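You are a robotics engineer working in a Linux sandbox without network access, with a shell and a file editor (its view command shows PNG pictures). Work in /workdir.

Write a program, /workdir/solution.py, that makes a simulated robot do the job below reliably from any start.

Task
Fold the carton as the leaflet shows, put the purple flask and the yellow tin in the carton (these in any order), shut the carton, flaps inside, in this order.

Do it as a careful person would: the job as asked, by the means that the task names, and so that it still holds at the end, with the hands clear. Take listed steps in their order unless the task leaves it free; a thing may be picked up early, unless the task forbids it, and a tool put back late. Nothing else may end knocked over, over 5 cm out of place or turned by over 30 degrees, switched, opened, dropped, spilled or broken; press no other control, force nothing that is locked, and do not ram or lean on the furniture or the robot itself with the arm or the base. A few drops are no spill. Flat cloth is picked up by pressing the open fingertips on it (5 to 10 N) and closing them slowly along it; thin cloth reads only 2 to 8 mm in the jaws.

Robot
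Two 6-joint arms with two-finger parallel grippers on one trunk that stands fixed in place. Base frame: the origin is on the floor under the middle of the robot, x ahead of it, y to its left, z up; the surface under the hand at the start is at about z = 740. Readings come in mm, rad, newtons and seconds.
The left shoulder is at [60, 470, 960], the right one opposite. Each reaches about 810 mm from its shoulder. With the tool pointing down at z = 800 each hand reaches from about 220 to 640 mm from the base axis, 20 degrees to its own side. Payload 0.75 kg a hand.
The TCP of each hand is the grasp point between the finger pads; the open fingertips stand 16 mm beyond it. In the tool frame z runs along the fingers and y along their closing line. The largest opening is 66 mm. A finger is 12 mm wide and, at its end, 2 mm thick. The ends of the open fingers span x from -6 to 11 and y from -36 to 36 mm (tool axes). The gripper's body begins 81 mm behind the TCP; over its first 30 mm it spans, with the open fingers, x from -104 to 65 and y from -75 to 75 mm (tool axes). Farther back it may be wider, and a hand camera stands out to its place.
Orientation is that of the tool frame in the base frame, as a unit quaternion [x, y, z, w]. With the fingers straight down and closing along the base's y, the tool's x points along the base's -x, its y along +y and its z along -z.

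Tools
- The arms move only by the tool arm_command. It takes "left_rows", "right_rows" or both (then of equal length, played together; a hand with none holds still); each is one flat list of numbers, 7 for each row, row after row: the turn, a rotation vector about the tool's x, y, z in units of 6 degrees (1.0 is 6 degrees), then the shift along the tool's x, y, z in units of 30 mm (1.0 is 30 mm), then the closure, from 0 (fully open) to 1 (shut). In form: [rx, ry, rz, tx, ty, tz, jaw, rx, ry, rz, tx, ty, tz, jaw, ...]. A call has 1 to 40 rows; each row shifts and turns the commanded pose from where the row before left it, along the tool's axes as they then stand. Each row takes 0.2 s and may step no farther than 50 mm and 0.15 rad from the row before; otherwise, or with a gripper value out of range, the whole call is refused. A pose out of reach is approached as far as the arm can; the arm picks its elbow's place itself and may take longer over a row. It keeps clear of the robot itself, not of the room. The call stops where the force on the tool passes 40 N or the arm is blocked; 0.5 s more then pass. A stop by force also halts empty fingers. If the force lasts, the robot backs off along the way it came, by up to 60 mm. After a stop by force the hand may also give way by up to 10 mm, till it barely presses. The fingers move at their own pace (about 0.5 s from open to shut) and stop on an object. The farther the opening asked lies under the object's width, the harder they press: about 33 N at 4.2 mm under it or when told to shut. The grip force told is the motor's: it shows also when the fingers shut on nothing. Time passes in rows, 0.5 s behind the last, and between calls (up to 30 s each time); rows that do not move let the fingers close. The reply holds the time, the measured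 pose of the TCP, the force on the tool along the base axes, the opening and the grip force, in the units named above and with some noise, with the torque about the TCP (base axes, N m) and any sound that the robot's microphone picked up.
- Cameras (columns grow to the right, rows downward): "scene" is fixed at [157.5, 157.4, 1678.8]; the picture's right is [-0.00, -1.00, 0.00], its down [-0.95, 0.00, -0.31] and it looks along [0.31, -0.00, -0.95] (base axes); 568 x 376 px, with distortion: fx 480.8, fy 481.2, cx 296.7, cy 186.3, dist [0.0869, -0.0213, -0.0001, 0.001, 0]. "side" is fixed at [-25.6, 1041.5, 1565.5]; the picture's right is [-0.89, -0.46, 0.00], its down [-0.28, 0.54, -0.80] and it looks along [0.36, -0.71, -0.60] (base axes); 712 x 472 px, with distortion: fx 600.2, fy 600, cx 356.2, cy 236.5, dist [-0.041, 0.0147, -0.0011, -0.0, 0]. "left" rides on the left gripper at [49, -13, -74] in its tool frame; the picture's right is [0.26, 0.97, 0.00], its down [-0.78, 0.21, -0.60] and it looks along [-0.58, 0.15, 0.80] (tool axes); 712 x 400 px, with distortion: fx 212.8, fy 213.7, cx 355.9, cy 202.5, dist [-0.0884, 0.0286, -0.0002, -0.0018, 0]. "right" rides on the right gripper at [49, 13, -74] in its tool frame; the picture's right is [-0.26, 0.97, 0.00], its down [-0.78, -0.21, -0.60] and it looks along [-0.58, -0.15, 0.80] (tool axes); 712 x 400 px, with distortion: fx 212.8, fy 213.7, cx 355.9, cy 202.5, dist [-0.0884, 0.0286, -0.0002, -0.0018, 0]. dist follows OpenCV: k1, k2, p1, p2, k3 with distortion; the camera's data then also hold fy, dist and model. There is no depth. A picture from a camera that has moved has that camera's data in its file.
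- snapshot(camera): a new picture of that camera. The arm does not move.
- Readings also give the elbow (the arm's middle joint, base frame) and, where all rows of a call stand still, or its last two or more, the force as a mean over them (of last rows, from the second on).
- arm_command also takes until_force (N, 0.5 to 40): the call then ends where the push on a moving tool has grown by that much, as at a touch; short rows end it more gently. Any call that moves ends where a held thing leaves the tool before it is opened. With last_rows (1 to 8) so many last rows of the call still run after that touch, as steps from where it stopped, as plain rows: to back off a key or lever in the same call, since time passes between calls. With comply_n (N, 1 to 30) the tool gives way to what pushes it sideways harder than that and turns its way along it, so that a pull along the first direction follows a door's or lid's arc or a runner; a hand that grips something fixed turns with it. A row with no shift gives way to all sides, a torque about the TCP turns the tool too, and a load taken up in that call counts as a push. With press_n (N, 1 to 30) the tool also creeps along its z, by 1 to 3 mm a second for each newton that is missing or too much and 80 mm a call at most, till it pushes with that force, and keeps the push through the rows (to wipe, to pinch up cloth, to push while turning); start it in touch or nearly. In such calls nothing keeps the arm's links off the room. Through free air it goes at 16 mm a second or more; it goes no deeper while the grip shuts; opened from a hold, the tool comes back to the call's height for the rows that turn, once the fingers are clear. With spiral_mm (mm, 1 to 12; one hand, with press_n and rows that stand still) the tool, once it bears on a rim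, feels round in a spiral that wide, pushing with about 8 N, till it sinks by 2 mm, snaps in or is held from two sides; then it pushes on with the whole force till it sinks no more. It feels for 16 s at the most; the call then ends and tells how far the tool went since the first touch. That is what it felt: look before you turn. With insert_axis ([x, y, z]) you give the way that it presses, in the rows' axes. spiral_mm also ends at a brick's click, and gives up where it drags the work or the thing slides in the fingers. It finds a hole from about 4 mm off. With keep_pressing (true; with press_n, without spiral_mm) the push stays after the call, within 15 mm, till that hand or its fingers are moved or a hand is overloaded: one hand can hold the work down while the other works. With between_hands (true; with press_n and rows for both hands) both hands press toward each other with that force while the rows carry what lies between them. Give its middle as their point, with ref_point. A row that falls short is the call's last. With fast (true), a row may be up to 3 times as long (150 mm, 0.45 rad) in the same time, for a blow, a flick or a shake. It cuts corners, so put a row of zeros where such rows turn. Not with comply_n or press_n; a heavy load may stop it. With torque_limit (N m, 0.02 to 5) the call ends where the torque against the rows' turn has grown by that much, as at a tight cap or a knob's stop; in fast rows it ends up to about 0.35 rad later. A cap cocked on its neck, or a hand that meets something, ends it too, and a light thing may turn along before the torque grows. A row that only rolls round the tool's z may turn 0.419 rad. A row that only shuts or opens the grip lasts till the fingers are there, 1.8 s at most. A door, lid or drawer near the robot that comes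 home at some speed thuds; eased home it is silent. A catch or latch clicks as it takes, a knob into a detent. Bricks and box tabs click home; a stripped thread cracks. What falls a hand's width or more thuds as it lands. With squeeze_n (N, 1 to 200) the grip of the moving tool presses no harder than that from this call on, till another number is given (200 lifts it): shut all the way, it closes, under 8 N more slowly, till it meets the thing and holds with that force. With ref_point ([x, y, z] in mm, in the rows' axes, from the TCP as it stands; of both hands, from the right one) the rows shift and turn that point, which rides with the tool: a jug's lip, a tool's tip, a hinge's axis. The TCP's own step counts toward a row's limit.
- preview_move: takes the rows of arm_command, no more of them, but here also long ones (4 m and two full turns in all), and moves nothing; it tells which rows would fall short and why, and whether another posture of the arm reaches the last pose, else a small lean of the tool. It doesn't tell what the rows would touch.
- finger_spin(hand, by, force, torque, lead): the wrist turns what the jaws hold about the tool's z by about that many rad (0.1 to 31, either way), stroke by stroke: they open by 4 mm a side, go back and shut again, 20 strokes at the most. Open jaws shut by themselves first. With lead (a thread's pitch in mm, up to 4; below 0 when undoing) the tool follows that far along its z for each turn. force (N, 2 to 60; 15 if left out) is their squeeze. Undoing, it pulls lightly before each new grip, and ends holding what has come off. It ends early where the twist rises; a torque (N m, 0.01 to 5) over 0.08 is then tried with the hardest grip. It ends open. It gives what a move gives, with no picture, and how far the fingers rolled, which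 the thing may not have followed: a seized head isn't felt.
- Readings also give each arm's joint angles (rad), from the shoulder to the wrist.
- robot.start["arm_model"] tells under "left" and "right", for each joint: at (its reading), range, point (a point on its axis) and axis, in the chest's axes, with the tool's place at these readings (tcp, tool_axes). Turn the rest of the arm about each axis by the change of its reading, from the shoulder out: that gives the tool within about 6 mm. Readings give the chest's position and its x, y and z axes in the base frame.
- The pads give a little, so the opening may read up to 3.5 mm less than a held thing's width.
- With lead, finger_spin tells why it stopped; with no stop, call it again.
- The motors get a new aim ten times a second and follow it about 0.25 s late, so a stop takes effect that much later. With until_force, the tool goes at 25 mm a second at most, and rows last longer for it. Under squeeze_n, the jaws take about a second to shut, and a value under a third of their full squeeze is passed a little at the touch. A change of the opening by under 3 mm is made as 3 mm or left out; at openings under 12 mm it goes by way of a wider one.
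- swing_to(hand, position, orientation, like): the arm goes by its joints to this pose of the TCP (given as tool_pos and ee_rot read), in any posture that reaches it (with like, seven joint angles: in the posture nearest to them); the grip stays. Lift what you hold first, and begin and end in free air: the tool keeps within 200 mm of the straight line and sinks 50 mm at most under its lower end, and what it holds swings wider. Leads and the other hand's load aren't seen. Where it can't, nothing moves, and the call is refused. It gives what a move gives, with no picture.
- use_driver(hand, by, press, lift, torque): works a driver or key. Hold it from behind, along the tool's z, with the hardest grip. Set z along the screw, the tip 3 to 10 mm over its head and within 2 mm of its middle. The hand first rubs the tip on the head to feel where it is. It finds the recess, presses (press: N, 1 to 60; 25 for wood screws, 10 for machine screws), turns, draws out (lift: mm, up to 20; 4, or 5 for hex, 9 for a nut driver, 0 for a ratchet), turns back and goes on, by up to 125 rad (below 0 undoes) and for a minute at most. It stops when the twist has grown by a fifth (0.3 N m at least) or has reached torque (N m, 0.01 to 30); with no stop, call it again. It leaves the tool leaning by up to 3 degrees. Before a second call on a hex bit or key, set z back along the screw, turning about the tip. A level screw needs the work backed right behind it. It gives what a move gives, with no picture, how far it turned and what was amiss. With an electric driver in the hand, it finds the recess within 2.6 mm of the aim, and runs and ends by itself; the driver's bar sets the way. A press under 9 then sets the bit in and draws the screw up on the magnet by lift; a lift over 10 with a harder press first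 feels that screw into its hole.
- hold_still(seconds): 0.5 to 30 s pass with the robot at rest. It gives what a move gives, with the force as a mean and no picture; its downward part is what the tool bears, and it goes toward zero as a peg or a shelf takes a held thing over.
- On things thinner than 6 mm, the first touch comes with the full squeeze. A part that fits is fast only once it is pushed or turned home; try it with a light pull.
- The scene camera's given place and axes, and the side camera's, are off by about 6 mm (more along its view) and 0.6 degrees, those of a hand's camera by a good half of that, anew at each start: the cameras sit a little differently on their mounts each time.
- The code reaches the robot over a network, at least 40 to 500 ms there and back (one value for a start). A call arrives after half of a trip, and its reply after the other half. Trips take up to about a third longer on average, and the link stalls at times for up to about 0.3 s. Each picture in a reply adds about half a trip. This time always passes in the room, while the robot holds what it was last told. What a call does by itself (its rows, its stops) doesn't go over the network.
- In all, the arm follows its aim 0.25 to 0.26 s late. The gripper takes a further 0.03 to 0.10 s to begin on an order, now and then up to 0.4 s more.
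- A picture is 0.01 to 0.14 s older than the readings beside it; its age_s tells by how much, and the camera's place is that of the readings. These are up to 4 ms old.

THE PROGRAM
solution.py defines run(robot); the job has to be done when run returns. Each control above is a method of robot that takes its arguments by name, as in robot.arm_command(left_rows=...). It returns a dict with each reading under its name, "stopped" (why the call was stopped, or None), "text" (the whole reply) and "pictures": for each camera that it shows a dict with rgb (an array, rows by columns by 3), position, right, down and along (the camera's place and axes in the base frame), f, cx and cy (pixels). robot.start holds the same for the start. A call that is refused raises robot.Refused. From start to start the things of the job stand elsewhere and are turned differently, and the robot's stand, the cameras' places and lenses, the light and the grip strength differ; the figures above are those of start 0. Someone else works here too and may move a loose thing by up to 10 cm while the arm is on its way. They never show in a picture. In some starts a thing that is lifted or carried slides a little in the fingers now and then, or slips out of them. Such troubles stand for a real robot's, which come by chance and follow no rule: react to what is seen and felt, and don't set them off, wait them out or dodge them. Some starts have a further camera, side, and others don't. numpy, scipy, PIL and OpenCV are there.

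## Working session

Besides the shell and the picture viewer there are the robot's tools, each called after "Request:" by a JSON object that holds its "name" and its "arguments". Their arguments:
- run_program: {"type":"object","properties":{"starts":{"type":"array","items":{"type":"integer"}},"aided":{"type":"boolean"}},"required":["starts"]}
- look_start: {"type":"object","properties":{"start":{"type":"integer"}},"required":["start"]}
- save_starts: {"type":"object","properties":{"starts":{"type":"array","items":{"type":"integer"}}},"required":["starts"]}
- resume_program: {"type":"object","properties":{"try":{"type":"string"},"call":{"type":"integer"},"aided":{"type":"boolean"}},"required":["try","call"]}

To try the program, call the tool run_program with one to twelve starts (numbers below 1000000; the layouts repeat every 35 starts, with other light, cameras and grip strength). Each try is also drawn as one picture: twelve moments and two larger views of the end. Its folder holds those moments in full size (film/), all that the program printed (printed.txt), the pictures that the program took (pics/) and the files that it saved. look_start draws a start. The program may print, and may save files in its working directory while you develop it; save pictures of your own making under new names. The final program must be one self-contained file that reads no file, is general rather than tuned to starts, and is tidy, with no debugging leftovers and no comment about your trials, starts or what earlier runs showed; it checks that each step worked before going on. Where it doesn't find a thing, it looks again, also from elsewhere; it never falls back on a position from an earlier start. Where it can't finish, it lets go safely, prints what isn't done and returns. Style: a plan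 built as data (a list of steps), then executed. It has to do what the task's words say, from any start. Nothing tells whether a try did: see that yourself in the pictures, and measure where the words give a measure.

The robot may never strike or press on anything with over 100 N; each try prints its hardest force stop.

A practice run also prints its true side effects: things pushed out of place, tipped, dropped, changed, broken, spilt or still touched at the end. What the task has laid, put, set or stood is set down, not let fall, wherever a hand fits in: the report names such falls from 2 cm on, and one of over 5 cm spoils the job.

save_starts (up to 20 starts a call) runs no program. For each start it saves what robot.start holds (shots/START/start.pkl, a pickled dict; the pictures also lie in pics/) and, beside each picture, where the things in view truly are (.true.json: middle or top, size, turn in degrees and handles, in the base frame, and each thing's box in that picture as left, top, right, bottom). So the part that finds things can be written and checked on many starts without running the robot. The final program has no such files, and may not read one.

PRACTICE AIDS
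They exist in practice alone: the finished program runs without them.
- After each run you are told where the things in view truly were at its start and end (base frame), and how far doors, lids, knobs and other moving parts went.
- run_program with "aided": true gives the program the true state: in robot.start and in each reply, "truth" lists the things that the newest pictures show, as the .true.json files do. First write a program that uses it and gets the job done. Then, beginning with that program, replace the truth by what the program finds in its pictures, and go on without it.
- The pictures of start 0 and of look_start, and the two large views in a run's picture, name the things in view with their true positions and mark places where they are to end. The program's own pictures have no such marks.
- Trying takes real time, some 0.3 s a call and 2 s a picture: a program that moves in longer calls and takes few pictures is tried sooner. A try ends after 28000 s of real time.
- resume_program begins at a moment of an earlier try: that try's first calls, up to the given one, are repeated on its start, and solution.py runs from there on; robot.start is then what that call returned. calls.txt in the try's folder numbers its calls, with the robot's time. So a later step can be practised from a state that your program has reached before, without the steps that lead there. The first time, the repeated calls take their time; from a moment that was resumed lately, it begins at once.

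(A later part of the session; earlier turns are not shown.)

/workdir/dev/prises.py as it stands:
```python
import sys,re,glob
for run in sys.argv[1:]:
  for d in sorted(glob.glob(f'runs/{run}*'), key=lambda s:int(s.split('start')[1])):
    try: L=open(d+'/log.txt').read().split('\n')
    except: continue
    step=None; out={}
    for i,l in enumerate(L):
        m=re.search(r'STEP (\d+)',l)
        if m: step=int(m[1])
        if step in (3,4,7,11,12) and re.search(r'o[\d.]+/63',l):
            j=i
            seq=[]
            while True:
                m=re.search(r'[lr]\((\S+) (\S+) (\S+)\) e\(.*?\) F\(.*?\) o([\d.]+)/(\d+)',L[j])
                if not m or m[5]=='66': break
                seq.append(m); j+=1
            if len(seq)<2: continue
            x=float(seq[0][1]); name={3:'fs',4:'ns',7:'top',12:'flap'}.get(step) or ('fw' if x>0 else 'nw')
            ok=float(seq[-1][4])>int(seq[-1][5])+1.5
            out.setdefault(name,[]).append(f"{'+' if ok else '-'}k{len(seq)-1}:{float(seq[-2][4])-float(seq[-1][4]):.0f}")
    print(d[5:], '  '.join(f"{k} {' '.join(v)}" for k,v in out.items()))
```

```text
END carton=360,-36,741,0,0 pflask=393,-38,756,179,0 ytin=332,-9,756,-147,0 lid=93 back=87 fwing=100 nwing=96 fbear=89 flap=86 inner=94 nbear=89 top=85 front=89 nfear=90 nside=89 fside=89 ffear=90

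start 7: the program ran to its end; ended at 1361 s after 448 calls; force stops 0; side effects: none; picture: runs/084_start7/film.png
truly, at the start (base frame, mm): carton middle [346.0, 3.0, 741.0], turned 18.0 degrees; purple flask middle [525.0, -210.0, 753.0], turned 163.0 degrees; carton inside top [346.0, 5.0, 743.0], turned 18.0 degrees; yellow tin middle [518.0, -86.0, 753.0], turned 51.0 degrees; battery cell middle [460.0, -372.0, 752.0], turned -90.0 degrees; battery cell middle [350.0, -372.0, 752.0], turned -90.0 degrees; carton back wall middle [318.0, 92.0, 741.0], turned to -0.0 degrees (shut 90.0, open 0.0); parts board middle [405.0, -400.0, 743.0], turned -90.0 degrees; carton right back ear middle [414.0, 122.0, 741.0], turned to 0.0 degrees (shut 90.0, open 0.0); carton right side middle [442.0, 34.0, 741.0], turned to 0.0 degrees (shut 90.0, open 0.0); orange roller middle [434.0, -440.0, 755.0], turned 180.0 degrees; orange roller middle [376.0, -440.0, 755.0], turned 0.0 degrees; carton lid middle [291.0, 176.0, 741.0], turned to 0.0 degrees (shut 90.0, open 0.0); carton left back ear middle [223.0, 61.0, 741.0], turned to 0.0 degrees (shut 90.0, open 0.0); orange roller middle [490.0, -440.0, 755.0], turned 180.0 degrees; carton left side middle [250.0, -28.0, 741.0], turned to 0.0 degrees (shut 90.0, open 0.0)
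truly, at the end (base frame, mm): carton middle [360.0, -39.0, 741.0], turned 0.0 degrees; purple flask middle [390.0, -43.0, 756.0], turned 178.0 degrees; carton inside top [360.0, -37.0, 743.0], turned 0.0 degrees; yellow tin middle [325.0, -10.0, 756.0], turned 62.0 degrees; orange roller middle [322.0, -440.0, 755.0], turned 180.0 degrees; orange roller middle [376.0, -440.0, 755.0], turned 0.0 degrees; orange roller middle [434.0, -440.0, 755.0], turned 180.0 degrees; battery cell middle [350.0, -372.0, 752.0], turned -90.0 degrees; parts board middle [405.0, -400.0, 743.0], turned -90.0 degrees; blue gear middle [225.0, -445.0, 750.0], turned 90.0 degrees; brass pinion middle [225.0, -510.0, 750.0], turned 90.0 degrees; turntable base middle [389.0, -595.0, 764.0], turned -90.0 degrees; purple t-shirt middle [384.0, 609.0, 758.0], its own corners (two of the hem, then the upper outer ends) [[167.0, 723.0, 742.0], [217.0, 427.0, 742.0], [482.0, 364.0, 743.0], [499.0, 753.0, 748.0]], the middle of its top edge [551.0, 617.0, 747.0], 34% lying open; orange roller middle [490.0, -440.0, 755.0], turned 180.0 degrees; battery cell middle [460.0, -372.0, 752.0], turned -90.0 degrees; large gear middle [225.0, -365.0, 752.0], turned 90.0 degrees
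truly, parts that move: carton back wall turns from 90 (shut) to 0 (open) degrees: -0 at the start, -0.4 to 90.7 on the way, 86.8 at the end; carton right back ear turns from 90 (shut) to 0 (open) degrees: 0 at the start, -17.4 to 153.1 on the way, 89.4 at the end; carton right side turns from 90 (shut) to 0 (open) degrees: 0 at the start, 0 to 142.3 on the way, 89.1 at the end; carton lid turns from 90 (shut) to 0 (open) degrees: 0 at the start, -0.6 to 94 on the way, 94 at the end; carton left back ear turns from 90 (shut) to 0 (open) degrees: 0 at the start, -17.6 to 139.5 on the way, 89.4 at the end; carton left side turns from 90 (shut) to 0 (open) degrees: 0 at the start, 0 to 142.3 on the way, 89.1 at the end; carton right lid wing turns from 90 (shut) to 0 (open) degrees: 0 at the start, 0 to 172 on the way, 100.5 at the end; carton left lid wing turns from 90 (shut) to 0 (open) degrees: 0 at the start, 0 to 164 on the way, 95.8 at the end
Trouble with "fold the lid's wings": the edge of the far wing does not come up
ok to 17
END carton=360,-39,741,0,0 pflask=390,-43,756,178,0 ytin=325,-10,756,62,0 back=87 fbear=89 fside=89 lid=94 nbear=89 nside=89 fwing=100 nwing=96 flap=83 front=89 ffear=90 top=87 inner=94 nfear=90

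start 12: the program ran to its end; ended at 1060 s after 333 calls; force stops 0; side effects: none; picture: runs/084_start12/film.png
truly, at the start (base frame, mm): carton middle [345.0, -22.0, 741.0], turned 12.0 degrees; purple flask middle [536.0, 108.0, 753.0], turned -16.0 degrees; carton inside top [344.0, -20.0, 743.0], turned 12.0 degrees; yellow tin middle [539.0, -113.0, 753.0], turned 116.0 degrees; turntable platter middle [440.0, -730.0, 756.0], turned 90.0 degrees; speed knob middle [275.0, -575.0, 750.0], turned 90.0 degrees; carton lid middle [306.0, 155.0, 741.0], turned to 0.0 degrees (shut 90.0, open 0.0); carton back wall middle [325.0, 69.0, 741.0], turned to -0.0 degrees (shut 90.0, open 0.0); carton right lid wing middle [394.0, 177.0, 741.0], turned to 0.0 degrees (shut 90.0, open 0.0); snow screen middle [322.0, -955.0, 751.0], turned -90.0 degrees; carton lid flap middle [288.0, 237.0, 741.0], turned to 0.0 degrees (shut 90.0, open 0.0); carton left lid wing middle [216.0, 138.0, 741.0], turned to 0.0 degrees (shut 90.0, open 0.0); carton right back ear middle [423.0, 90.0, 741.0], turned to 0.0 degrees (shut 90.0, open 0.0); carton left back ear middle [227.0, 47.0, 741.0], turned to 0.0 degrees (shut 90.0, open 0.0); turntable base middle [439.0, -495.0, 764.0], turned -90.0 degrees; carton right side middle [443.0, 0.0, 741.0], turned to 0.0 degrees (shut 90.0, open 0.0)
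truly, at the end (base frame, mm): carton middle [361.0, -36.0, 741.0], turned -3.0 degrees; purple flask middle [401.0, -30.0, 756.0], turned -13.0 degrees; carton inside top [361.0, -35.0, 743.0], turned -3.0 degrees; yellow tin middle [334.0, -11.0, 756.0], turned 129.0 degrees; brass pinion middle [275.0, -410.0, 750.0], turned 90.0 degrees; speed knob middle [275.0, -575.0, 750.0], turned 90.0 degrees; turntable base middle [439.0, -495.0, 764.0], turned -90.0 degrees; orange roller middle [372.0, -340.0, 755.0], turned 180.0 degrees; blue gear middle [275.0, -345.0, 750.0], turned 90.0 degrees; orange roller middle [426.0, -340.0, 755.0], turned 0.0 degrees; orange roller middle [484.0, -340.0, 755.0], turned 180.0 degrees; battery cell middle [400.0, -272.0, 752.0], turned -90.0 degrees; large gear middle [275.0, -265.0, 752.0], turned 90.0 degrees; parts board middle [455.0, -300.0, 743.0], turned -90.0 degrees; orange roller middle [540.0, -340.0, 755.0], turned 180.0 degrees; purple t-shirt middle [434.0, 709.0, 758.0], its own corners (two of the hem, then the upper outer ends) [[217.0, 823.0, 742.0], [267.0, 527.0, 742.0], [532.0, 464.0, 743.0], [549.0, 853.0, 748.0]], the middle of its top edge [601.0, 717.0, 747.0], 34% lying open
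truly, parts that move: carton lid turns from 90 (shut) to 0 (open) degrees: 0 at the start, -0.3 to 93.2 on the way, 93.2 at the end; carton back wall turns from 90 (shut) to 0 (open) degrees: -0 at the start, -0.5 to 90.7 on the way, 86.7 at the end; carton right lid wing turns from 90 (shut) to 0 (open) degrees: 0 at the start, 0 to 172 on the way, 100.3 at the end; carton lid flap turns from 90 (shut) to 0 (open) degrees: 0 at the start, 0 to 105.5 on the way, 85.8 at the end; carton left lid wing turns from 90 (shut) to 0 (open) degrees: 0 at the start, 0 to 163.9 on the way, 95.1 at the end; carton right back ear turns from 90 (shut) to 0 (open) degrees: 0 at the start, -19.7 to 151.5 on the way, 89.4 at the end; carton left back ear turns from 90 (shut) to 0 (open) degrees: 0 at the start, -12.4 to 154.5 on the way, 89.5 at the end; carton right side turns from 90 (shut) to 0 (open) degrees: 0 at the start, 0 to 143.1 on the way, 88.9 at the end
ok to 17
END carton=361,-36,741,-3,0 pflask=401,-30,756,-13,0 ytin=334,-11,756,129,0 lid=93 back=87 fwing=100 flap=86 nwing=95 fbear=89 nbear=90 fside=89 nside=89 front=89 ffear=90 top=82 inner=96 nfear=90

start 13: the program ran to its end; ended at 962 s after 325 calls; force stops 2, the hardest at 40 N; side effects: none; picture: runs/084_start13/film.png
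truly, at the start (base frame, mm): carton middle [298.0, -48.0, 741.0], turned 6.0 degrees; purple flask middle [490.0, 155.0, 753.0], turned 147.0 degrees; carton inside top [298.0, -46.0, 743.0], turned 6.0 degrees; yellow tin middle [498.0, -147.0, 753.0], turned -19.0 degrees; carton inner wall middle [312.0, -185.0, 741.0], turned to 0.0 degrees (shut 90.0, open 0.0); carton wall top middle [310.0, -163.0, 741.0], turned to 0.0 degrees (shut 90.0, open 0.0); carton front wall middle [307.0, -141.0, 741.0], turned to -0.0 degrees (shut 90.0, open 0.0); carton right front ear middle [407.0, -132.0, 741.0], turned to 0.0 degrees (shut 90.0, open 0.0); carton back wall middle [289.0, 45.0, 741.0], turned to -0.0 degrees (shut 90.0, open 0.0); carton lid middle [280.0, 132.0, 741.0], turned to 0.0 degrees (shut 90.0, open 0.0); battery cell middle [351.0, -372.0, 752.0], turned -90.0 degrees; carton left back ear middle [189.0, 34.0, 741.0], turned to 0.0 degrees (shut 90.0, open 0.0); carton right back ear middle [388.0, 54.0, 741.0], turned to 0.0 degrees (shut 90.0, open 0.0); carton left lid wing middle [189.0, 126.0, 741.0], turned to 0.0 degrees (shut 90.0, open 0.0); carton right lid wing middle [370.0, 144.0, 741.0], turned to 0.0 degrees (shut 90.0, open 0.0); carton left front ear middle [208.0, -152.0, 741.0], turned to 0.0 degrees (shut 90.0, open 0.0)
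truly, at the end (base frame, mm): carton middle [350.0, 7.0, 741.0], turned 4.0 degrees; purple flask middle [539.0, 155.0, 753.0], turned -180.0 degrees; carton inside top [350.0, 9.0, 743.0], turned 4.0 degrees; yellow tin middle [529.0, -227.0, 753.0], turned -19.0 degrees; orange roller middle [322.0, -440.0, 755.0], turned -180.0 degrees; orange roller middle [376.0, -440.0, 755.0], turned 0.0 degrees; orange roller middle [434.0, -440.0, 755.0], turned -180.0 degrees; battery cell middle [351.0, -372.0, 752.0], turned -90.0 degrees; brass pinion middle [225.0, -510.0, 750.0], turned 90.0 degrees; purple t-shirt middle [384.0, 609.0, 758.0], its own corners (two of the hem, then the upper outer ends) [[167.0, 724.0, 742.0], [217.0, 427.0, 742.0], [482.0, 364.0, 743.0], [499.0, 753.0, 748.0]], the middle of its top edge [551.0, 617.0, 747.0], 34% lying open; blue gear middle [225.0, -445.0, 750.0], turned 90.0 degrees; turntable base middle [389.0, -595.0, 764.0], turned -90.0 degrees; parts board middle [405.0, -400.0, 743.0], turned -90.0 degrees; orange roller middle [490.0, -440.0, 755.0], turned -180.0 degrees; large gear middle [225.0, -365.0, 752.0], turned 90.0 degrees; battery cell middle [461.0, -372.0, 752.0], turned -90.0 degrees
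truly, parts that move: carton inner wall turns from 90 (shut) to 0 (open) degrees: 0 at the start, 0 to 127.8 on the way, 76.3 at the end; carton wall top turns from 90 (shut) to 0 (open) degrees: 0 at the start, -0.1 to 25.5 on the way, 11.6 at the end; carton front wall turns from 90 (shut) to 0 (open) degrees: -0 at the start, -0.2 to 94.7 on the way, 54.2 at the end; carton right front ear turns from 90 (shut) to 0 (open) degrees: 0 at the start, -18.9 to 143.7 on the way, 83.7 at the end; carton back wall turns from 90 (shut) to 0 (open) degrees: -0 at the start, -0.4 to 1.4 on the way, -0 at the end; carton lid turns from 90 (shut) to 0 (open) degrees: 0 at the start, -0.3 to 0 on the way, -0 at the end; carton left back ear turns from 90 (shut) to 0 (open) degrees: 0 at the start, -16.3 to 154.7 on the way, 90.3 at the end; carton right back ear turns from 90 (shut) to 0 (open) degrees: 0 at the start, -18.9 to 154 on the way, 89.8 at the end
Trouble with "raise the front wall and roll it over the ears": the front rests at 21 degrees
Trouble with "raise the front wall and roll it over the ears": the front rests at 33 degrees
Trouble with "raise the front wall and roll it over the ears": a move was cut short: stopped in row 3 (right hand): the force on the tool passed its limit at 40 N (the readings are from after the stop); the commanded pose is now the measured one
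Trouble with "raise the front wall and roll it over the ears": the front rests at 36 degrees
Trouble with "raise the front wall and roll it over the ears": a move was cut short: stopped in row 4 (right hand): the force on the tool passed its limit at 40 N (the readings are from after the stop); the commanded pose is now the measured one
FAILED 8 raise the front wall and roll it over the ears
END carton=350,7,741,4,0 pflask=539,155,753,-180,0 ytin=529,-227,753,-19,0 inner=76 top=12 front=54 ffear=84 nbear=90 fbear=90 nfear=87 fside=81 nside=79

start 14: the program ran to its end; ended at 1182 s after 391 calls; force stops 1, the hardest at 41 N; side effects: none; picture: runs/084_start14/film.png
truly, at the start (base frame, mm): carton middle [372.0, 118.0, 741.0], turned 24.0 degrees; purple flask middle [557.0, 236.0, 753.0], turned 168.0 degrees; carton inside top [371.0, 119.0, 743.0], turned 24.0 degrees; yellow tin middle [585.0, 15.0, 753.0], turned 10.0 degrees; turntable platter middle [440.0, -680.0, 756.0], turned 90.0 degrees; speed knob middle [275.0, -525.0, 750.0], turned 90.0 degrees; turntable base middle [439.0, -445.0, 764.0], turned -90.0 degrees; carton back wall middle [334.0, 203.0, 741.0], turned to -0.0 degrees (shut 90.0, open 0.0); carton lid middle [299.0, 283.0, 741.0], turned to 0.0 degrees (shut 90.0, open 0.0); carton right back ear middle [426.0, 243.0, 741.0], turned to 0.0 degrees (shut 90.0, open 0.0); carton right lid wing middle [381.0, 322.0, 741.0], turned to 0.0 degrees (shut 90.0, open 0.0); carton left back ear middle [243.0, 162.0, 741.0], turned to 0.0 degrees (shut 90.0, open 0.0); carton right side middle [464.0, 158.0, 741.0], turned to 0.0 degrees (shut 90.0, open 0.0); carton left lid wing middle [214.0, 249.0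, 741.0], turned to 0.0 degrees (shut 90.0, open 0.0); carton lid flap middle [265.0, 360.0, 741.0], turned to 0.0 degrees (shut 90.0, open 0.0); snow screen middle [322.0, -905.0, 751.0], turned -90.0 degrees
truly, at the end (base frame, mm): carton middle [366.0, -21.0, 741.0], turned 3.0 degrees; purple flask middle [557.0, 236.0, 753.0], turned 168.0 degrees; carton inside top [366.0, -19.0, 743.0], turned 3.0 degrees; yellow tin middle [519.0, 65.0, 753.0], turned -35.0 degrees; speed knob middle [275.0, -525.0, 750.0], turned 90.0 degrees; turntable base middle [439.0, -445.0, 764.0], turned -90.0 degrees; brass pinion middle [275.0, -360.0, 750.0], turned 90.0 degrees; orange roller middle [372.0, -290.0, 755.0], turned 180.0 degrees; blue gear middle [275.0, -295.0, 750.0], turned 90.0 degrees; carton lid flap middle [354.0, 221.0, 820.0], turned to 53.7 degrees (shut 90.0, open 0.0); orange roller middle [426.0, -290.0, 755.0], turned 0.0 degrees; orange roller middle [484.0, -290.0, 755.0], turned 180.0 degrees; turntable platter middle [440.0, -680.0, 756.0], turned 90.0 degrees; battery cell middle [400.0, -222.0, 752.0], turned -90.0 degrees; parts board middle [455.0, -250.0, 743.0], turned -90.0 degrees; large gear middle [275.0, -215.0, 752.0], turned 90.0 degrees
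truly, parts that move: carton back wall turns from 90 (shut) to 0 (open) degrees: -0 at the start, -0.5 to 50.6 on the way, 21.4 at the end; carton lid turns from 90 (shut) to 0 (open) degrees: 0 at the start, -0.1 to 9.8 on the way, 0.1 at the end; carton right back ear turns from 90 (shut) to 0 (open) degrees: 0 at the start, -19.7 to 156.9 on the way, 91.1 at the end; carton right lid wing turns from 90 (shut) to 0 (open) degrees: 0 at the start, 0 to 171.8 on the way, 100 at the end; carton left back ear turns from 90 (shut) to 0 (open) degrees: 0 at the start, -23.1 to 156.9 on the way, 91.3 at the end; carton right side turns from 90 (shut) to 0 (open) degrees: 0 at the start, 0 to 143.1 on the way, 88.3 at the end; carton left lid wing turns from 90 (shut) to 0 (open) degrees: 0 at the start, 0 to 167.1 on the way, 97.6 at the end; carton lid flap turns from 90 (shut) to 0 (open) degrees: 0 at the start, 0 to 95 on the way, 53.7 at the end
Trouble with "fold up the near side": a move was cut short: stopped in row 2 (left hand): the force on the tool passed its limit at 41 N (the readings are from after the stop); the commanded pose is now the measured one
Trouble with "put the yellow tin in the carton": the yellow tin has gone
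Trouble with "put the yellow tin in the carton": the yellow tin has gone
Trouble with "put the yellow tin in the carton": the yellow tin has gone
Trouble with "put the yellow tin in the carton": the yellow tin has been moved
Trouble with "put the yellow tin in the carton": the yellow tin has been moved
FAILED 14 put the yellow tin in the carton
END carton=366,-21,741,3,0 pflask=557,236,753,168,0 ytin=519,65,753,-35,0 back=21 fbear=91 fwing=100 nbear=91 fside=88 nwing=98 flap=54 nside=88 front=89 ffear=90 top=82 inner=97 nfear=90

start 15: the program ran to its end; ended at 1207 s after 361 calls; force stops 0; side effects: none; picture: runs/084_start15/film.png
truly, at the start (base frame, mm): carton middle [319.0, 6.0, 741.0], turned -24.0 degrees; purple flask middle [514.0, -29.0, 753.0], turned -177.0 degrees; carton inside top [319.0, 8.0, 743.0], turned -24.0 degrees; yellow tin middle [479.0, -175.0, 753.0], turned 75.0 degrees; carton back wall middle [357.0, 91.0, 741.0], turned to -0.0 degrees (shut 90.0, open 0.0); carton left back ear middle [266.0, 132.0, 741.0], turned to 0.0 degrees (shut 90.0, open 0.0); carton lid middle [394.0, 171.0, 741.0], turned to 0.0 degrees (shut 90.0, open 0.0); carton right back ear middle [448.0, 49.0, 741.0], turned to 0.0 degrees (shut 90.0, open 0.0); carton left lid wing middle [312.0, 211.0, 741.0], turned to 0.0 degrees (shut 90.0, open 0.0); carton left side middle [227.0, 48.0, 741.0], turned to 0.0 degrees (shut 90.0, open 0.0); carton right lid wing middle [478.0, 136.0, 741.0], turned to 0.0 degrees (shut 90.0, open 0.0); carton right side middle [410.0, -36.0, 741.0], turned to 0.0 degrees (shut 90.0, open 0.0); battery cell middle [460.0, -372.0, 752.0], turned -90.0 degrees; carton lid flap middle [428.0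, 247.0, 741.0], turned to 0.0 degrees (shut 90.0, open 0.0); carton front wall middle [280.0, -79.0, 741.0], turned to -0.0 degrees (shut 90.0, open 0.0); battery cell middle [350.0, -372.0, 752.0], turned -90.0 degrees
truly, at the end (base frame, mm): carton middle [364.0, -31.0, 741.0], turned -3.0 degrees; purple flask middle [397.0, -36.0, 756.0], turned -179.0 degrees; carton inside top [364.0, -30.0, 743.0], turned -3.0 degrees; yellow tin middle [338.0, -1.0, 756.0], turned 73.0 degrees; orange roller middle [322.0, -440.0, 755.0], turned 180.0 degrees; orange roller middle [376.0, -440.0, 755.0], turned 0.0 degrees; battery cell middle [350.0, -372.0, 752.0], turned -90.0 degrees; orange roller middle [434.0, -440.0, 755.0], turned 180.0 degrees; blue gear middle [225.0, -445.0, 750.0], turned 90.0 degrees; brass pinion middle [225.0, -510.0, 750.0], turned 90.0 degrees; parts board middle [405.0, -400.0, 743.0], turned -90.0 degrees; purple t-shirt middle [384.0, 609.0, 758.0], its own corners (two of the hem, then the upper outer ends) [[167.0, 723.0, 742.0], [217.0, 427.0, 742.0], [482.0, 364.0, 743.0], [499.0, 753.0, 748.0]], the middle of its top edge [551.0, 617.0, 747.0], 34% lying open; turntable base middle [389.0, -595.0, 764.0], turned -90.0 degrees; large gear middle [225.0, -365.0, 752.0], turned 90.0 degrees; orange roller middle [490.0, -440.0, 755.0], turned 180.0 degrees; battery cell middle [460.0, -372.0, 752.0], turned -90.0 degrees
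truly, parts that move: carton back wall turns from 90 (shut) to 0 (open) degrees: -0 at the start, -0.5 to 90.7 on the way, 86.7 at the end; carton left back ear turns from 90 (shut) to 0 (open) degrees: 0 at the start, -17 to 147.8 on the way, 89.4 at the end; carton lid turns from 90 (shut) to 0 (open) degrees: 0 at the start, -0.4 to 93.2 on the way, 93.2 at the end; carton right back ear turns from 90 (shut) to 0 (open) degrees: 0 at the start, -19.9 to 157 on the way, 89.4 at the end; carton left lid wing turns from 90 (shut) to 0 (open) degrees: 0 at the start, 0 to 166.2 on the way, 97.2 at the end; carton left side turns from 90 (shut) to 0 (open) degrees: 0 at the start, 0 to 142.1 on the way, 88.9 at the end; carton right lid wing turns from 90 (shut) to 0 (open) degrees: 0 at the start, 0 to 172 on the way, 100.1 at the end; carton right side turns from 90 (shut) to 0 (open) degrees: 0 at the start, 0 to 143.1 on the way, 88.9 at the end
ok to 17
END carton=364,-31,741,-3,0 pflask=397,-36,756,-179,0 ytin=338,-1,756,73,0 back=87 nbear=89 lid=93 fbear=89 nwing=97 nside=89 fwing=100 fside=89 flap=86 front=89 nfear=90 ffear=90 top=83 inner=96

start 16: the program ran to its end; ended at 1179 s after 366 calls; force stops 1, the hardest at 40 N; side effects: none; picture: runs/084_start16/film.png
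truly, at the start (base frame, mm): carton middle [286.0, -37.0, 741.0], turned -2.0 degrees; purple flask middle [527.0, 8.0, 753.0], turned -11.0 degrees; carton inside top [286.0, -35.0, 743.0], turned -2.0 degrees; yellow tin middle [499.0, -205.0, 753.0], turned 42.0 degrees; carton right back ear middle [390.0, 52.0, 741.0], turned to 0.0 degrees (shut 90.0, open 0.0); carton back wall middle [290.0, 57.0, 741.0], turned to -0.0 degrees (shut 90.0, open 0.0); carton right lid wing middle [384.0, 144.0, 741.0], turned to 0.0 degrees (shut 90.0, open 0.0); carton lid middle [293.0, 145.0, 741.0], turned to 0.0 degrees (shut 90.0, open 0.0); carton right side middle [387.0, -40.0, 741.0], turned to 0.0 degrees (shut 90.0, open 0.0); carton lid flap middle [296.0, 228.0, 741.0], turned to 0.0 degrees (shut 90.0, open 0.0); carton left lid wing middle [202.0, 150.0, 741.0], turned to 0.0 degrees (shut 90.0, open 0.0); carton left back ear middle [189.0, 59.0, 741.0], turned to 0.0 degrees (shut 90.0, open 0.0); carton left side middle [186.0, -33.0, 741.0], turned to 0.0 degrees (shut 90.0, open 0.0); battery cell middle [350.0, -372.0, 752.0], turned -90.0 degrees; carton right front ear middle [383.0, -134.0, 741.0], turned to 0.0 degrees (shut 90.0, open 0.0); battery cell middle [460.0, -372.0, 752.0], turned -90.0 degrees
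truly, at the end (base frame, mm): carton middle [364.0, -31.0, 741.0], turned -1.0 degrees; purple flask middle [395.0, -30.0, 756.0], turned 0.0 degrees; carton inside top [364.0, -29.0, 743.0], turned -1.0 degrees; yellow tin middle [338.0, -3.0, 756.0], turned 41.0 degrees; orange roller middle [322.0, -440.0, 755.0], turned 180.0 degrees; orange roller middle [376.0, -440.0, 755.0], turned 0.0 degrees; battery cell middle [350.0, -372.0, 752.0], turned -90.0 degrees; orange roller middle [434.0, -440.0, 755.0], turned 180.0 degrees; parts board middle [405.0, -400.0, 743.0], turned -90.0 degrees; blue gear middle [225.0, -445.0, 750.0], turned 90.0 degrees; brass pinion middle [225.0, -510.0, 750.0], turned 90.0 degrees; purple t-shirt middle [384.0, 609.0, 758.0], its own corners (two of the hem, then the upper outer ends) [[167.0, 723.0, 742.0], [217.0, 427.0, 742.0], [482.0, 364.0, 743.0], [499.0, 753.0, 748.0]], the middle of its top edge [551.0, 617.0, 747.0], 34% lying open; turntable base middle [389.0, -595.0, 764.0], turned -90.0 degrees; large gear middle [225.0, -365.0, 752.0], turned 90.0 degrees; orange roller middle [490.0, -440.0, 755.0], turned 180.0 degrees; battery cell middle [460.0, -372.0, 752.0], turned -90.0 degrees
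truly, parts that move: carton right back ear turns from 90 (shut) to 0 (open) degrees: 0 at the start, -20.2 to 157 on the way, 90.5 at the end; carton back wall turns from 90 (shut) to 0 (open) degrees: -0 at the start, -0.4 to 90.7 on the way, 89 at the end; carton right lid wing turns from 90 (shut) to 0 (open) degrees: 0 at the start, 0 to 172 on the way, 100.9 at the end; carton lid turns from 90 (shut) to 0 (open) degrees: 0 at the start, -0.4 to 90.8 on the way, 90.8 at the end; carton right side turns from 90 (shut) to 0 (open) degrees: 0 at the start, 0 to 143.3 on the way, 88.8 at the end; carton lid flap turns from 90 (shut) to 0 (open) degrees: 0 at the start, 0 to 113.6 on the way, 89 at the end; carton left lid wing turns from 90 (shut) to 0 (open) degrees: 0 at the start, 0 to 165.3 on the way, 96.4 at the end; carton left back ear turns from 90 (shut) to 0 (open) degrees: 0 at the start, -12 to 153.5 on the way, 89.5 at the end
Trouble with "raise the front wall and roll it over the ears": a move was cut short: stopped in row 2 (right hand): the force on the tool passed its limit at 40 N (the readings are from after the stop); the commanded pose is now the measured one
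ok to 17
END carton=364,-31,741,-1,0 pflask=395,-30,756,0,0 ytin=338,-3,756,41,0 fbear=90 back=89 fwing=101 lid=91 fside=89 flap=89 nwing=96 nbear=90 nside=89 ffear=90 front=89 top=82 inner=97 nfear=90

start 17: the program ran to its end; ended at 1180 s after 365 calls; force stops 1, the hardest at 42 N; side effects: none; picture: runs/084_start17/film.png
truly, at the start (base frame, mm): carton middle [344.0, 109.0, 741.0], turned 33.0 degrees; purple flask middle [544.0, 219.0, 753.0], turned -83.0 degrees; carton inside top [343.0, 110.0, 743.0], turned 33.0 degrees; yellow tin middle [527.0, -5.0, 753.0], turned -14.0 degrees; carton left front ear middle [312.0, -25.0, 741.0], turned to 0.0 degrees (shut 90.0, open 0.0); large gear middle [275.0, -215.0, 752.0], turned 90.0 degrees; carton left side middle [260.0, 53.0, 741.0], turned to 0.0 degrees (shut 90.0, open 0.0); carton right back ear middle [377.0, 241.0, 741.0], turned to 0.0 degrees (shut 90.0, open 0.0); carton back wall middle [293.0, 187.0, 741.0], turned to -0.0 degrees (shut 90.0, open 0.0); carton right lid wing middle [319.0, 312.0, 741.0], turned to 0.0 degrees (shut 90.0, open 0.0); carton wall top middle [408.0, 12.0, 741.0], turned to 0.0 degrees (shut 90.0, open 0.0); carton inner wall middle [420.0, -6.0, 741.0], turned to 0.0 degrees (shut 90.0, open 0.0); carton front wall middle [395.0, 31.0, 741.0], turned to -0.0 degrees (shut 90.0, open 0.0); carton lid middle [245.0, 260.0, 741.0], turned to -0.0 degrees (shut 90.0, open 0.0); carton right side middle [428.0, 164.0, 741.0], turned to 0.0 degrees (shut 90.0, open 0.0); battery cell middle [400.0, -222.0, 752.0], turned -90.0 degrees
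truly, at the end (base frame, mm): carton middle [360.0, -31.0, 741.0], turned 0.0 degrees; purple flask middle [387.0, -36.0, 756.0], turned 180.0 degrees; carton inside top [360.0, -30.0, 743.0], turned 0.0 degrees; yellow tin middle [317.0, -1.0, 756.0], turned 11.0 degrees; speed knob middle [275.0, -525.0, 750.0], turned 90.0 degrees; turntable base middle [439.0, -445.0, 764.0], turned -90.0 degrees; brass pinion middle [275.0, -360.0, 750.0], turned 90.0 degrees; orange roller middle [372.0, -290.0, 755.0], turned 180.0 degrees; blue gear middle [275.0, -295.0, 750.0], turned 90.0 degrees; orange roller middle [426.0, -290.0, 755.0], turned 0.0 degrees; turntable platter middle [440.0, -680.0, 756.0], turned 90.0 degrees; orange roller middle [484.0, -290.0, 755.0], turned 180.0 degrees; battery cell middle [400.0, -222.0, 752.0], turned -90.0 degrees; parts board middle [455.0, -250.0, 743.0], turned -90.0 degrees; large gear middle [275.0, -215.0, 752.0], turned 90.0 degrees; orange roller middle [540.0, -290.0, 755.0], turned 180.0 degrees
truly, parts that move: carton left front ear turns from 90 (shut) to 0 (open) degrees: 0 at the start, -17.9 to 151.3 on the way, 89.5 at the end; carton left side turns from 90 (shut) to 0 (open) degrees: 0 at the start, 0 to 142.3 on the way, 88.9 at the end; carton right back ear turns from 90 (shut) to 0 (open) degrees: 0 at the start, -16.1 to 150.9 on the way, 89.5 at the end; carton back wall turns from 90 (shut) to 0 (open) degrees: -0 at the start, -0.5 to 90.7 on the way, 86.7 at the end; carton right lid wing turns from 90 (shut) to 0 (open) degrees: 0 at the start, 0 to 172 on the way, 100.4 at the end; carton wall top turns from 90 (shut) to 0 (open) degrees: 0 at the start, -0.1 to 109.4 on the way, 81.2 at the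 end; carton inner wall turns from 90 (shut) to 0 (open) degrees: 0 at the start, -1.2 to 107 on the way, 97.7 at the end; carton front wall turns from 90 (shut) to 0 (open) degrees: -0 at the start, -0.2 to 90.7 on the way, 89.3 at the end
Trouble with "fold up the near side": a move was cut short: stopped in row 2 (left hand): the force on the tool passed its limit at 42 N (the readings are from after the stop); the commanded pose is now the measured one
ok to 17
END carton=360,-31,741,0,0 pflask=387,-36,756,180,0 ytin=317,-1,756,11,0 nfear=90 nside=89 fbear=90 back=87 fwing=100 top=81 inner=98 front=89 lid=93 fside=89 flap=86 nbear=90 nwing=94 ffear=90

start 18: the program ran to its end; ended at 1108 s after 337 calls; force stops 0; side effects: none; picture: runs/084_start18/film.png
truly, at the start (base frame, mm): carton middle [346.0, -118.0, 741.0], turned 5.0 degrees; purple flask middle [494.0, 132.0, 753.0], turned 109.0 degrees; carton inside top [346.0, -117.0, 743.0], turned 5.0 degrees; yellow tin middle [538.0, -21.0, 753.0], turned 82.0 degrees; carton front wall middle [354.0, -211.0, 741.0], turned to -0.0 degrees (shut 90.0, open 0.0); carton wall top middle [356.0, -234.0, 741.0], turned to 0.0 degrees (shut 90.0, open 0.0); carton left side middle [246.0, -127.0, 741.0], turned to 0.0 degrees (shut 90.0, open 0.0); carton left front ear middle [254.0, -220.0, 741.0], turned to 0.0 degrees (shut 90.0, open 0.0); carton inner wall middle [358.0, -255.0, 741.0], turned to 0.0 degrees (shut 90.0, open 0.0); carton right side middle [447.0, -110.0, 741.0], turned to 0.0 degrees (shut 90.0, open 0.0); carton back wall middle [339.0, -25.0, 741.0], turned to -0.0 degrees (shut 90.0, open 0.0); carton left lid wing middle [240.0, 57.0, 741.0], turned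 to 0.0 degrees (shut 90.0, open 0.0); carton right front ear middle [454.0, -204.0, 741.0], turned to 0.0 degrees (shut 90.0, open 0.0); carton lid middle [331.0, 62.0, 741.0], turned to 0.0 degrees (shut 90.0, open 0.0); carton left back ear middle [239.0, -34.0, 741.0], turned to 0.0 degrees (shut 90.0, open 0.0); battery cell middle [350.0, -322.0, 752.0], turned -90.0 degrees
truly, at the end (base frame, mm): carton middle [356.0, -30.0, 741.0], turned 1.0 degrees; purple flask middle [390.0, -22.0, 756.0], turned -1.0 degrees; carton inside top [356.0, -28.0, 743.0], turned 1.0 degrees; yellow tin middle [327.0, -3.0, 756.0], turned 110.0 degrees; orange roller middle [322.0, -390.0, 755.0], turned 180.0 degrees; orange roller middle [376.0, -390.0, 755.0], turned 0.0 degrees; turntable base middle [389.0, -545.0, 764.0], turned -90.0 degrees; orange roller middle [434.0, -390.0, 755.0], turned 180.0 degrees; brass pinion middle [225.0, -460.0, 750.0], turned 90.0 degrees; battery cell middle [350.0, -322.0, 752.0], turned -90.0 degrees; blue gear middle [225.0, -395.0, 750.0], turned 90.0 degrees; parts board middle [405.0, -350.0, 743.0], turned -90.0 degrees; orange roller middle [490.0, -390.0, 755.0], turned 180.0 degrees; battery cell middle [460.0, -322.0, 752.0], turned -90.0 degrees; purple t-shirt middle [384.0, 659.0, 758.0], its own corners (two of the hem, then the upper outer ends) [[167.0, 773.0, 742.0], [217.0, 477.0, 742.0], [482.0, 414.0, 743.0], [499.0, 803.0, 748.0]], the middle of its top edge [551.0, 667.0, 747.0], 34% lying open; large gear middle [225.0, -315.0, 752.0], turned 90.0 degrees
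truly, parts that move: carton front wall turns from 90 (shut) to 0 (open) degrees: -0 at the start, -0.2 to 90.8 on the way, 89.2 at the end; carton wall top turns from 90 (shut) to 0 (open) degrees: 0 at the start, -0.1 to 110.3 on the way, 83.4 at the end; carton left side turns from 90 (shut) to 0 (open) degrees: 0 at the start, 0 to 141.8 on the way, 88.9 at the end; carton left front ear turns from 90 (shut) to 0 (open) degrees: 0 at the start, -16.3 to 148.6 on the way, 89.5 at the end; carton inner wall turns from 90 (shut) to 0 (open) degrees: 0 at the start, -0.8 to 99.9 on the way, 95.5 at the end; carton right side turns from 90 (shut) to 0 (open) degrees: 0 at the start, 0 to 142.9 on the way, 88.9 at the end; carton back wall turns from 90 (shut) to 0 (open) degrees: -0 at the start, -0.4 to 90.7 on the way, 86.7 at the end; carton left lid wing turns from 90 (shut) to 0 (open) degrees: 0 at the start, 0 to 164.2 on the way, 95.7 at the end
ok to 17
END carton=356,-30,741,1,0 pflask=390,-22,756,-1,0 ytin=327,-3,756,110,0 front=89 top=83 nside=89 nfear=90 inner=96 fside=89 back=87 nwing=96 ffear=90 lid=93 nbear=89 fbear=89 fwing=100 flap=86

start 19: the program ran to its end; ended at 1237 s after 405 calls; force stops 5, the hardest at 48 N; side effects: none; picture: runs/084_start19/film.png
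truly, at the start (base frame, mm): carton middle [371.0, 47.0, 741.0], turned 10.0 degrees; purple flask middle [555.0, 123.0, 753.0], turned 90.0 degrees; carton inside top [371.0, 48.0, 743.0], turned 10.0 degrees; yellow tin middle [558.0, -57.0, 753.0], turned 170.0 degrees; carton back wall middle [355.0, 138.0, 741.0], turned to -0.0 degrees (shut 90.0, open 0.0); carton left back ear middle [257.0, 120.0, 741.0], turned to 0.0 degrees (shut 90.0, open 0.0); carton lid middle [340.0, 225.0, 741.0], turned to 0.0 degrees (shut 90.0, open 0.0); carton left lid wing middle [250.0, 212.0, 741.0], turned to 0.0 degrees (shut 90.0, open 0.0); carton left side middle [272.0, 29.0, 741.0], turned to 0.0 degrees (shut 90.0, open 0.0); carton right back ear middle [454.0, 155.0, 741.0], turned to 0.0 degrees (shut 90.0, open 0.0); carton right lid wing middle [430.0, 243.0, 741.0], turned to 0.0 degrees (shut 90.0, open 0.0); carton inner wall middle [395.0, -89.0, 741.0], turned to 0.0 degrees (shut 90.0, open 0.0); carton left front ear middle [289.0, -64.0, 741.0], turned to 0.0 degrees (shut 90.0, open 0.0); carton wall top middle [391.0, -67.0, 741.0], turned to 0.0 degrees (shut 90.0, open 0.0); carton lid flap middle [326.0, 307.0, 741.0], turned to 0.0 degrees (shut 90.0, open 0.0); carton front wall middle [387.0, -45.0, 741.0], turned to -0.0 degrees (shut 90.0, open 0.0)
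truly, at the end (base frame, mm): carton middle [372.0, -20.0, 741.0], turned -1.0 degrees; purple flask middle [411.0, -10.0, 756.0], turned 0.0 degrees; carton inside top [372.0, -19.0, 743.0], turned -1.0 degrees; yellow tin middle [348.0, 10.0, 756.0], turned -162.0 degrees; brass pinion middle [275.0, -410.0, 750.0], turned 90.0 degrees; turntable base middle [439.0, -495.0, 764.0], turned -90.0 degrees; speed knob middle [275.0, -575.0, 750.0], turned 90.0 degrees; orange roller middle [372.0, -340.0, 755.0], turned 180.0 degrees; blue gear middle [275.0, -345.0, 750.0], turned 90.0 degrees; orange roller middle [426.0, -340.0, 755.0], turned 0.0 degrees; orange roller middle [484.0, -340.0, 755.0], turned 180.0 degrees; battery cell middle [400.0, -272.0, 752.0], turned -90.0 degrees; large gear middle [275.0, -265.0, 752.0], turned 90.0 degrees; parts board middle [455.0, -300.0, 743.0], turned -90.0 degrees; orange roller middle [540.0, -340.0, 755.0], turned 180.0 degrees; purple t-shirt middle [434.0, 709.0, 758.0], its own corners (two of the hem, then the upper outer ends) [[217.0, 823.0, 742.0], [267.0, 527.0, 742.0], [532.0, 464.0, 743.0], [549.0, 853.0, 748.0]], the middle of its top edge [601.0, 717.0, 747.0], 34% lying open
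truly, parts that move: carton back wall turns from 90 (shut) to 0 (open) degrees: -0 at the start, -0.4 to 90.7 on the way, 85.3 at the end; carton left back ear turns from 90 (shut) to 0 (open) degrees: 0 at the start, -21.3 to 156.9 on the way, 89 at the end; carton lid turns from 90 (shut) to 0 (open) degrees: 0 at the start, -0.7 to 83.2 on the way, 83.1 at the end; carton left lid wing turns from 90 (shut) to 0 (open) degrees: 0 at the start, 0 to 162.5 on the way, 93.7 at the end; carton left side turns from 90 (shut) to 0 (open) degrees: 0 at the start, 0 to 143.6 on the way, 89.6 at the end; carton right back ear turns from 90 (shut) to 0 (open) degrees: 0 at the start, -20.1 to 157.7 on the way, 89 at the end; carton right lid wing turns from 90 (shut) to 0 (open) degrees: 0 at the start, 0 to 171 on the way, 98.4 at the end; carton inner wall turns from 90 (shut) to 0 (open) degrees: 0 at the start, 0 to 107.1 on the way, 83.9 at the end
Trouble with "fold the lid's wings": a move went out of reach
Trouble with "fold the lid's flap": a move was cut short: stopped in row 2 (left hand): the force on the tool passed its limit at 43 N (the readings are from after the stop); the commanded pose is now the measured one
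Trouble with "shut the carton, flaps inside": a move was cut short: stopped in row 13 (right hand): the force on the tool passed its limit at 40 N (the readings are from after the stop); the commanded pose is now the measured one
Trouble with "shut the carton, flaps inside": a move was cut short: stopped in row 14 (right hand): the force on the tool passed its limit at 44 N (the readings are from after the stop); the commanded pose is now the measured one
Trouble with "shut the carton, flaps inside": a move was cut short: stopped in row 8 (right hand): the force on the tool passed its limit at 46 N (the readings are from after the stop); the commanded pose is now the measured one
Trouble with "shut the carton, flaps inside": a move was cut short: stopped in row 10 (right hand): the force on the tool passed its limit at 48 N (the readings are from after the stop); the commanded pose is now the measured one
ok to 17
END carton=372,-20,741,-1,0 pflask=411,-10,756,0,0 ytin=348,10,756,-162,0 back=85 nbear=89 lid=83 nwing=94 nside=90 fbear=89 fwing=98 inner=84 nfear=90 top=95 flap=85 front=89 fside=90 ffear=90
```

```bash
cd /workdir; python3 dev/prises.py 084 | cut -c1-200; awk '/STEP 7/,/front rests at 21/' runs/084_start13/log.txt | cut -c1-210
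```

```text
084_start0 fs +k4:3  ns +k5:2  top +k4:5  fw +k4:0 +k5:12  nw +k5:1 +k5:4  flap +k5:3
084_start3 fs +k4:2  ns +k5:4  top +k5:8  fw +k5:0 +k5:10  nw +k5:0 +k4:2  flap +k5:2
084_start4 fs +k4:2  ns +k6:2  top +k5:5  fw -k7:3 -k7:3 -k7:3 -k7:3 -k7:3 -k7:3 +k4:0 +k4:12  nw +k5:1 +k5:4 +k5:1 +k4:6  flap +k5:3
084_start7 fs -k4:10 +k4:5  ns +k5:2  top +k5:6  fw -k7:4 -k7:4 -k7:4 -k7:4 -k7:4 -k7:4 +k4:0 -k4:17 +k4:10  nw +k4:0 +k5:2  flap +k3:6
084_start12 fs +k4:2  ns +k6:2  top +k5:5  fw +k4:0 +k4:11  nw +k4:0 +k5:4  flap +k4:2
084_start13 fs -k5:10 +k4:3  ns +k5:2  top +k6:8
084_start14 fs +k4:6  ns +k4:2 +k5:4  top +k4:6  fw +k4:0 +k4:11  nw +k5:0 +k5:4  flap +k4:3
084_start15 fs +k4:8  ns +k5:3  top +k5:8  fw +k4:0 -k4:16 +k4:11  nw +k4:0 +k4:3  flap +k4:3
084_start16 fs +k4:5  ns +k6:3  top +k5:7  fw +k4:0 +k4:11  nw +k5:1 +k5:4  flap +k5:3
084_start17 fs +k4:2  ns +k5:2 +k6:5  top +k5:6  fw +k4:0 +k4:10  nw +k6:1 +k6:2  flap +k5:3
084_start18 fs +k4:4  ns +k5:2  top +k4:7  fw +k5:0 +k4:11  nw +k4:0 +k5:4  flap +k5:3
084_start19 fs +k5:2  ns +k4:2  top +k4:5  fw +k4:0 -k4:14 +k4:12  nw +k4:0 +k4:3  flap +k5:4 +k5:6
157 511s STEP 7 bend the inner wall
158 516s   r(-0 -162 26) e(-0 -2 1) F(-0 1 2) o66.0/66   
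159 516s   look right (363.1 -45.1 0.7) err(3.1 3.9 0.7) 69/0 tw(-0.7 -0.1 -0.9)
160 520s   r(1 -158 0) e(1 -4 0) F(-1 6 -17) o63.4/63   
161 521s   r(1 -158 0) e(1 -4 0) F(0 6 -19) o61.1/60   
162 523s   r(1 -158 0) e(1 -4 0) F(-0 6 -17) o56.7/56   
163 524s   r(1 -154 1) e(1 -0 1) F(-0 4 -17) o52.5/53   
164 525s   r(1 -154 1) e(1 -0 1) F(-1 3 -18) o52.5/50   
165 527s   r(1 -154 2) e(1 -0 2) F(-1 1 -15) o52.5/47  top=2 
166 533s   r(-2 -100 4) e(-2 1 1) F(-0 5 -15) o44.7/42  carton=358,-43,742,0,0 inner=25 top=21 PEAK32
167 536s   r(1 -153 41) e(1 6 7) F(-0 -4 -5) o65.3/66  inner=8 top=6 
168 539s   r(3 -161 27) e(3 -1 2) F(-2 1 -0) o66.0/66  carton=360,-44,742,0,0 
169 539s   look right (364.2 -40.5 0.8) err(4.2 3.5 0.8) 56/0 tw(-0.3 -0.6 -0.3)
170 545s   l(-2 -79 49) e(-2 -1 -1) F(-1 4 3) o29.9/30 r(2 -168 43) e(2 -2 3) F(2 6 -7) o0.0/0   
171 545s   look left (364.1 -40.6 0.7) err(4.1 3.4 0.7) 77/0 tw(0.0 0.5 -1.1)
172 554s   l(-3 -79 3) e(-3 -1 0) F(-0 -1 -18) o29.9/30 r(3 -103 25) e(3 -4 -1) F(1 10 -6) o0.0/0  carton=358,-41,742,1,0 inner=96 top=26 
173 560s   held inner=100
174 563s   l(-3 -78 3) e(-3 0 0) F(1 -0 -20) o29.9/30 r(2 -136 71) e(2 -2 1) F(1 5 -5) o0.0/0  inner=57 top=12 
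176 576s   r(1 -113 134) e(1 -3 -1) F(-4 -1 5) o66.0/66   
177 576s   look right (364.0 -36.9 1.4) err(6.0 3.1 0.4) 75/0 tw(0.3 -0.3 0.2)
177 576s   measure top 63.0 true 12
178 580s STEP 8 raise the front wall and roll it over the ears
179 586s   l(-3 40 47) e(-3 0 -3) F(-1 3 4) o17.9/18   
180 586s   look left (363.3 -36.9 1.8) err(5.3 3.1 0.8) 65/5 tw(-0.2 0.5 -1.0)
181 593s   l(0 39 3) e(0 -1 -0) F(-4 8 -14) o17.7/18 r(1 -167 44) e(1 -2 -1) F(1 4 -2) o66.0/66  carton=358,-39,741,1,0 
182 593s   look right (360.4 -41.2 1.1) err(2.4 -2.2 0.1) 181/3 tw(-0.7 -0.4 -1.7)
183 600s   r(2 -76 29) e(2 -0 1) F(1 9 -5) o47.3/44  front=73 ffear=86 
184 601s   r(-2 -75 30) e(-2 1 2) F(1 5 -4) o36.9/37  inner=70 top=14 front=76 
185 603s   r(-1 -77 28) e(-1 -2 -0) F(1 4 -8) o30.4/31  inner=95 top=20 front=72 
186 604s   r(-1 -76 27) e(-1 -0 -0) F(-2 -1 -3) o30.4/29  carton=358,-37,741,1,0 inner=106 front=81 ffear=88 fside=86 nside=86 
187 606s   r(-3 -73 19) e(-3 2 -3) F(-2 -2 -1) o30.4/29  inner=121 top=21 front=87 nfear=89 fside=88 nside=88 
188 607s   r(-3 -72 12) e(-3 4 -2) F(-0 -1 -2) o30.4/29  inner=123 top=20 
189 609s   r(-3 -72 6) e(-3 5 0) F(1 1 -5) o29.9/29  inner=109 top=14 front=80 fside=85 nside=85 
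190 611s   r(-3 -71 5) e(-3 6 -1) F(-2 -5 5) o28.1/20  inner=117 top=6 PEAK32
191 613s   r(-7 -52 2) e(-7 14 -4) F(1 -8 3) o28.1/17  carton=354,-44,742,1,0 inner=120 top=8 front=83 fside=87 nside=87 
192 615s   r(-7 -52 2) e(-7 13 -4) F(1 -7 3) o28.1/14   
193 617s   r(-7 -52 2) e(-7 13 -4) F(1 -7 3) o28.1/11   
194 619s   r(-7 -52 2) e(-7 13 -4) F(1 -7 3) o28.1/8   
195 621s   r(-7 -52 2) e(-7 13 -4) F(2 -6 2) o28.1/11   
196 623s   r(-7 -52 2) e(-7 13 -4) F(1 -7 3) o28.1/14   PEAK30
197 625s   r(-6 -52 4) e(-6 13 -2) F(1 -8 2) o28.3/17   
198 627s   r(-6 -52 3) e(-6 13 -3) F(2 -6 0) o28.3/14  front=85 
199 629s   r(-6 -52 3) e(-6 13 -3) F(2 -5 -1) o28.6/11  fside=85 nside=85 
200 631s   r(-6 -52 3) e(-6 13 -3) F(2 -5 -0) o28.6/8   
201 633s   r(-6 -52 3) e(-6 13 -3) F(2 -5 -0) o28.6/11   
202 634s   r(-6 -52 3) e(-6 13 -4) F(1 -6 1) o28.6/14   
203 636s   r(-7 -51 5) e(-7 15 -1) F(1 -8 1) o28.6/17  inner=116 front=82 PEAK32
204 638s   r(-6 -51 5) e(-6 14 -1) F(2 -6 -1) o28.6/14   
205 640s   r(-7 -51 4) e(-7 14 -2) F(2 -6 -1) o28.6/11   
206 642s   r(-7 -52 4) e(-7 14 -2) F(2 -6 -1) o28.6/8   
207 644s   r(-7 -52 4) e(-7 14 -2) F(3 -5 -2) o28.6/11   
208 646s   r(-7 -52 4) e(-7 14 -2) F(2 -6 0) o28.6/14   PEAK31
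210 663s   r(2 -62 134) e(2 -2 -1) F(-3 -2 5) o65.8/66  inner=69 top=10 front=48 ffear=84 nfear=87 fside=83 nside=83 
211 663s   look right (359.3 -40.3 1.9) err(5.3 3.7 0.9) 65/1 tw(0.4 -0.1 0.2)
211 663s   measure front 21.0 true 48
211 663s   >> Trouble with "raise the front wall and roll it over the ears": the front rests at 21 degrees
```

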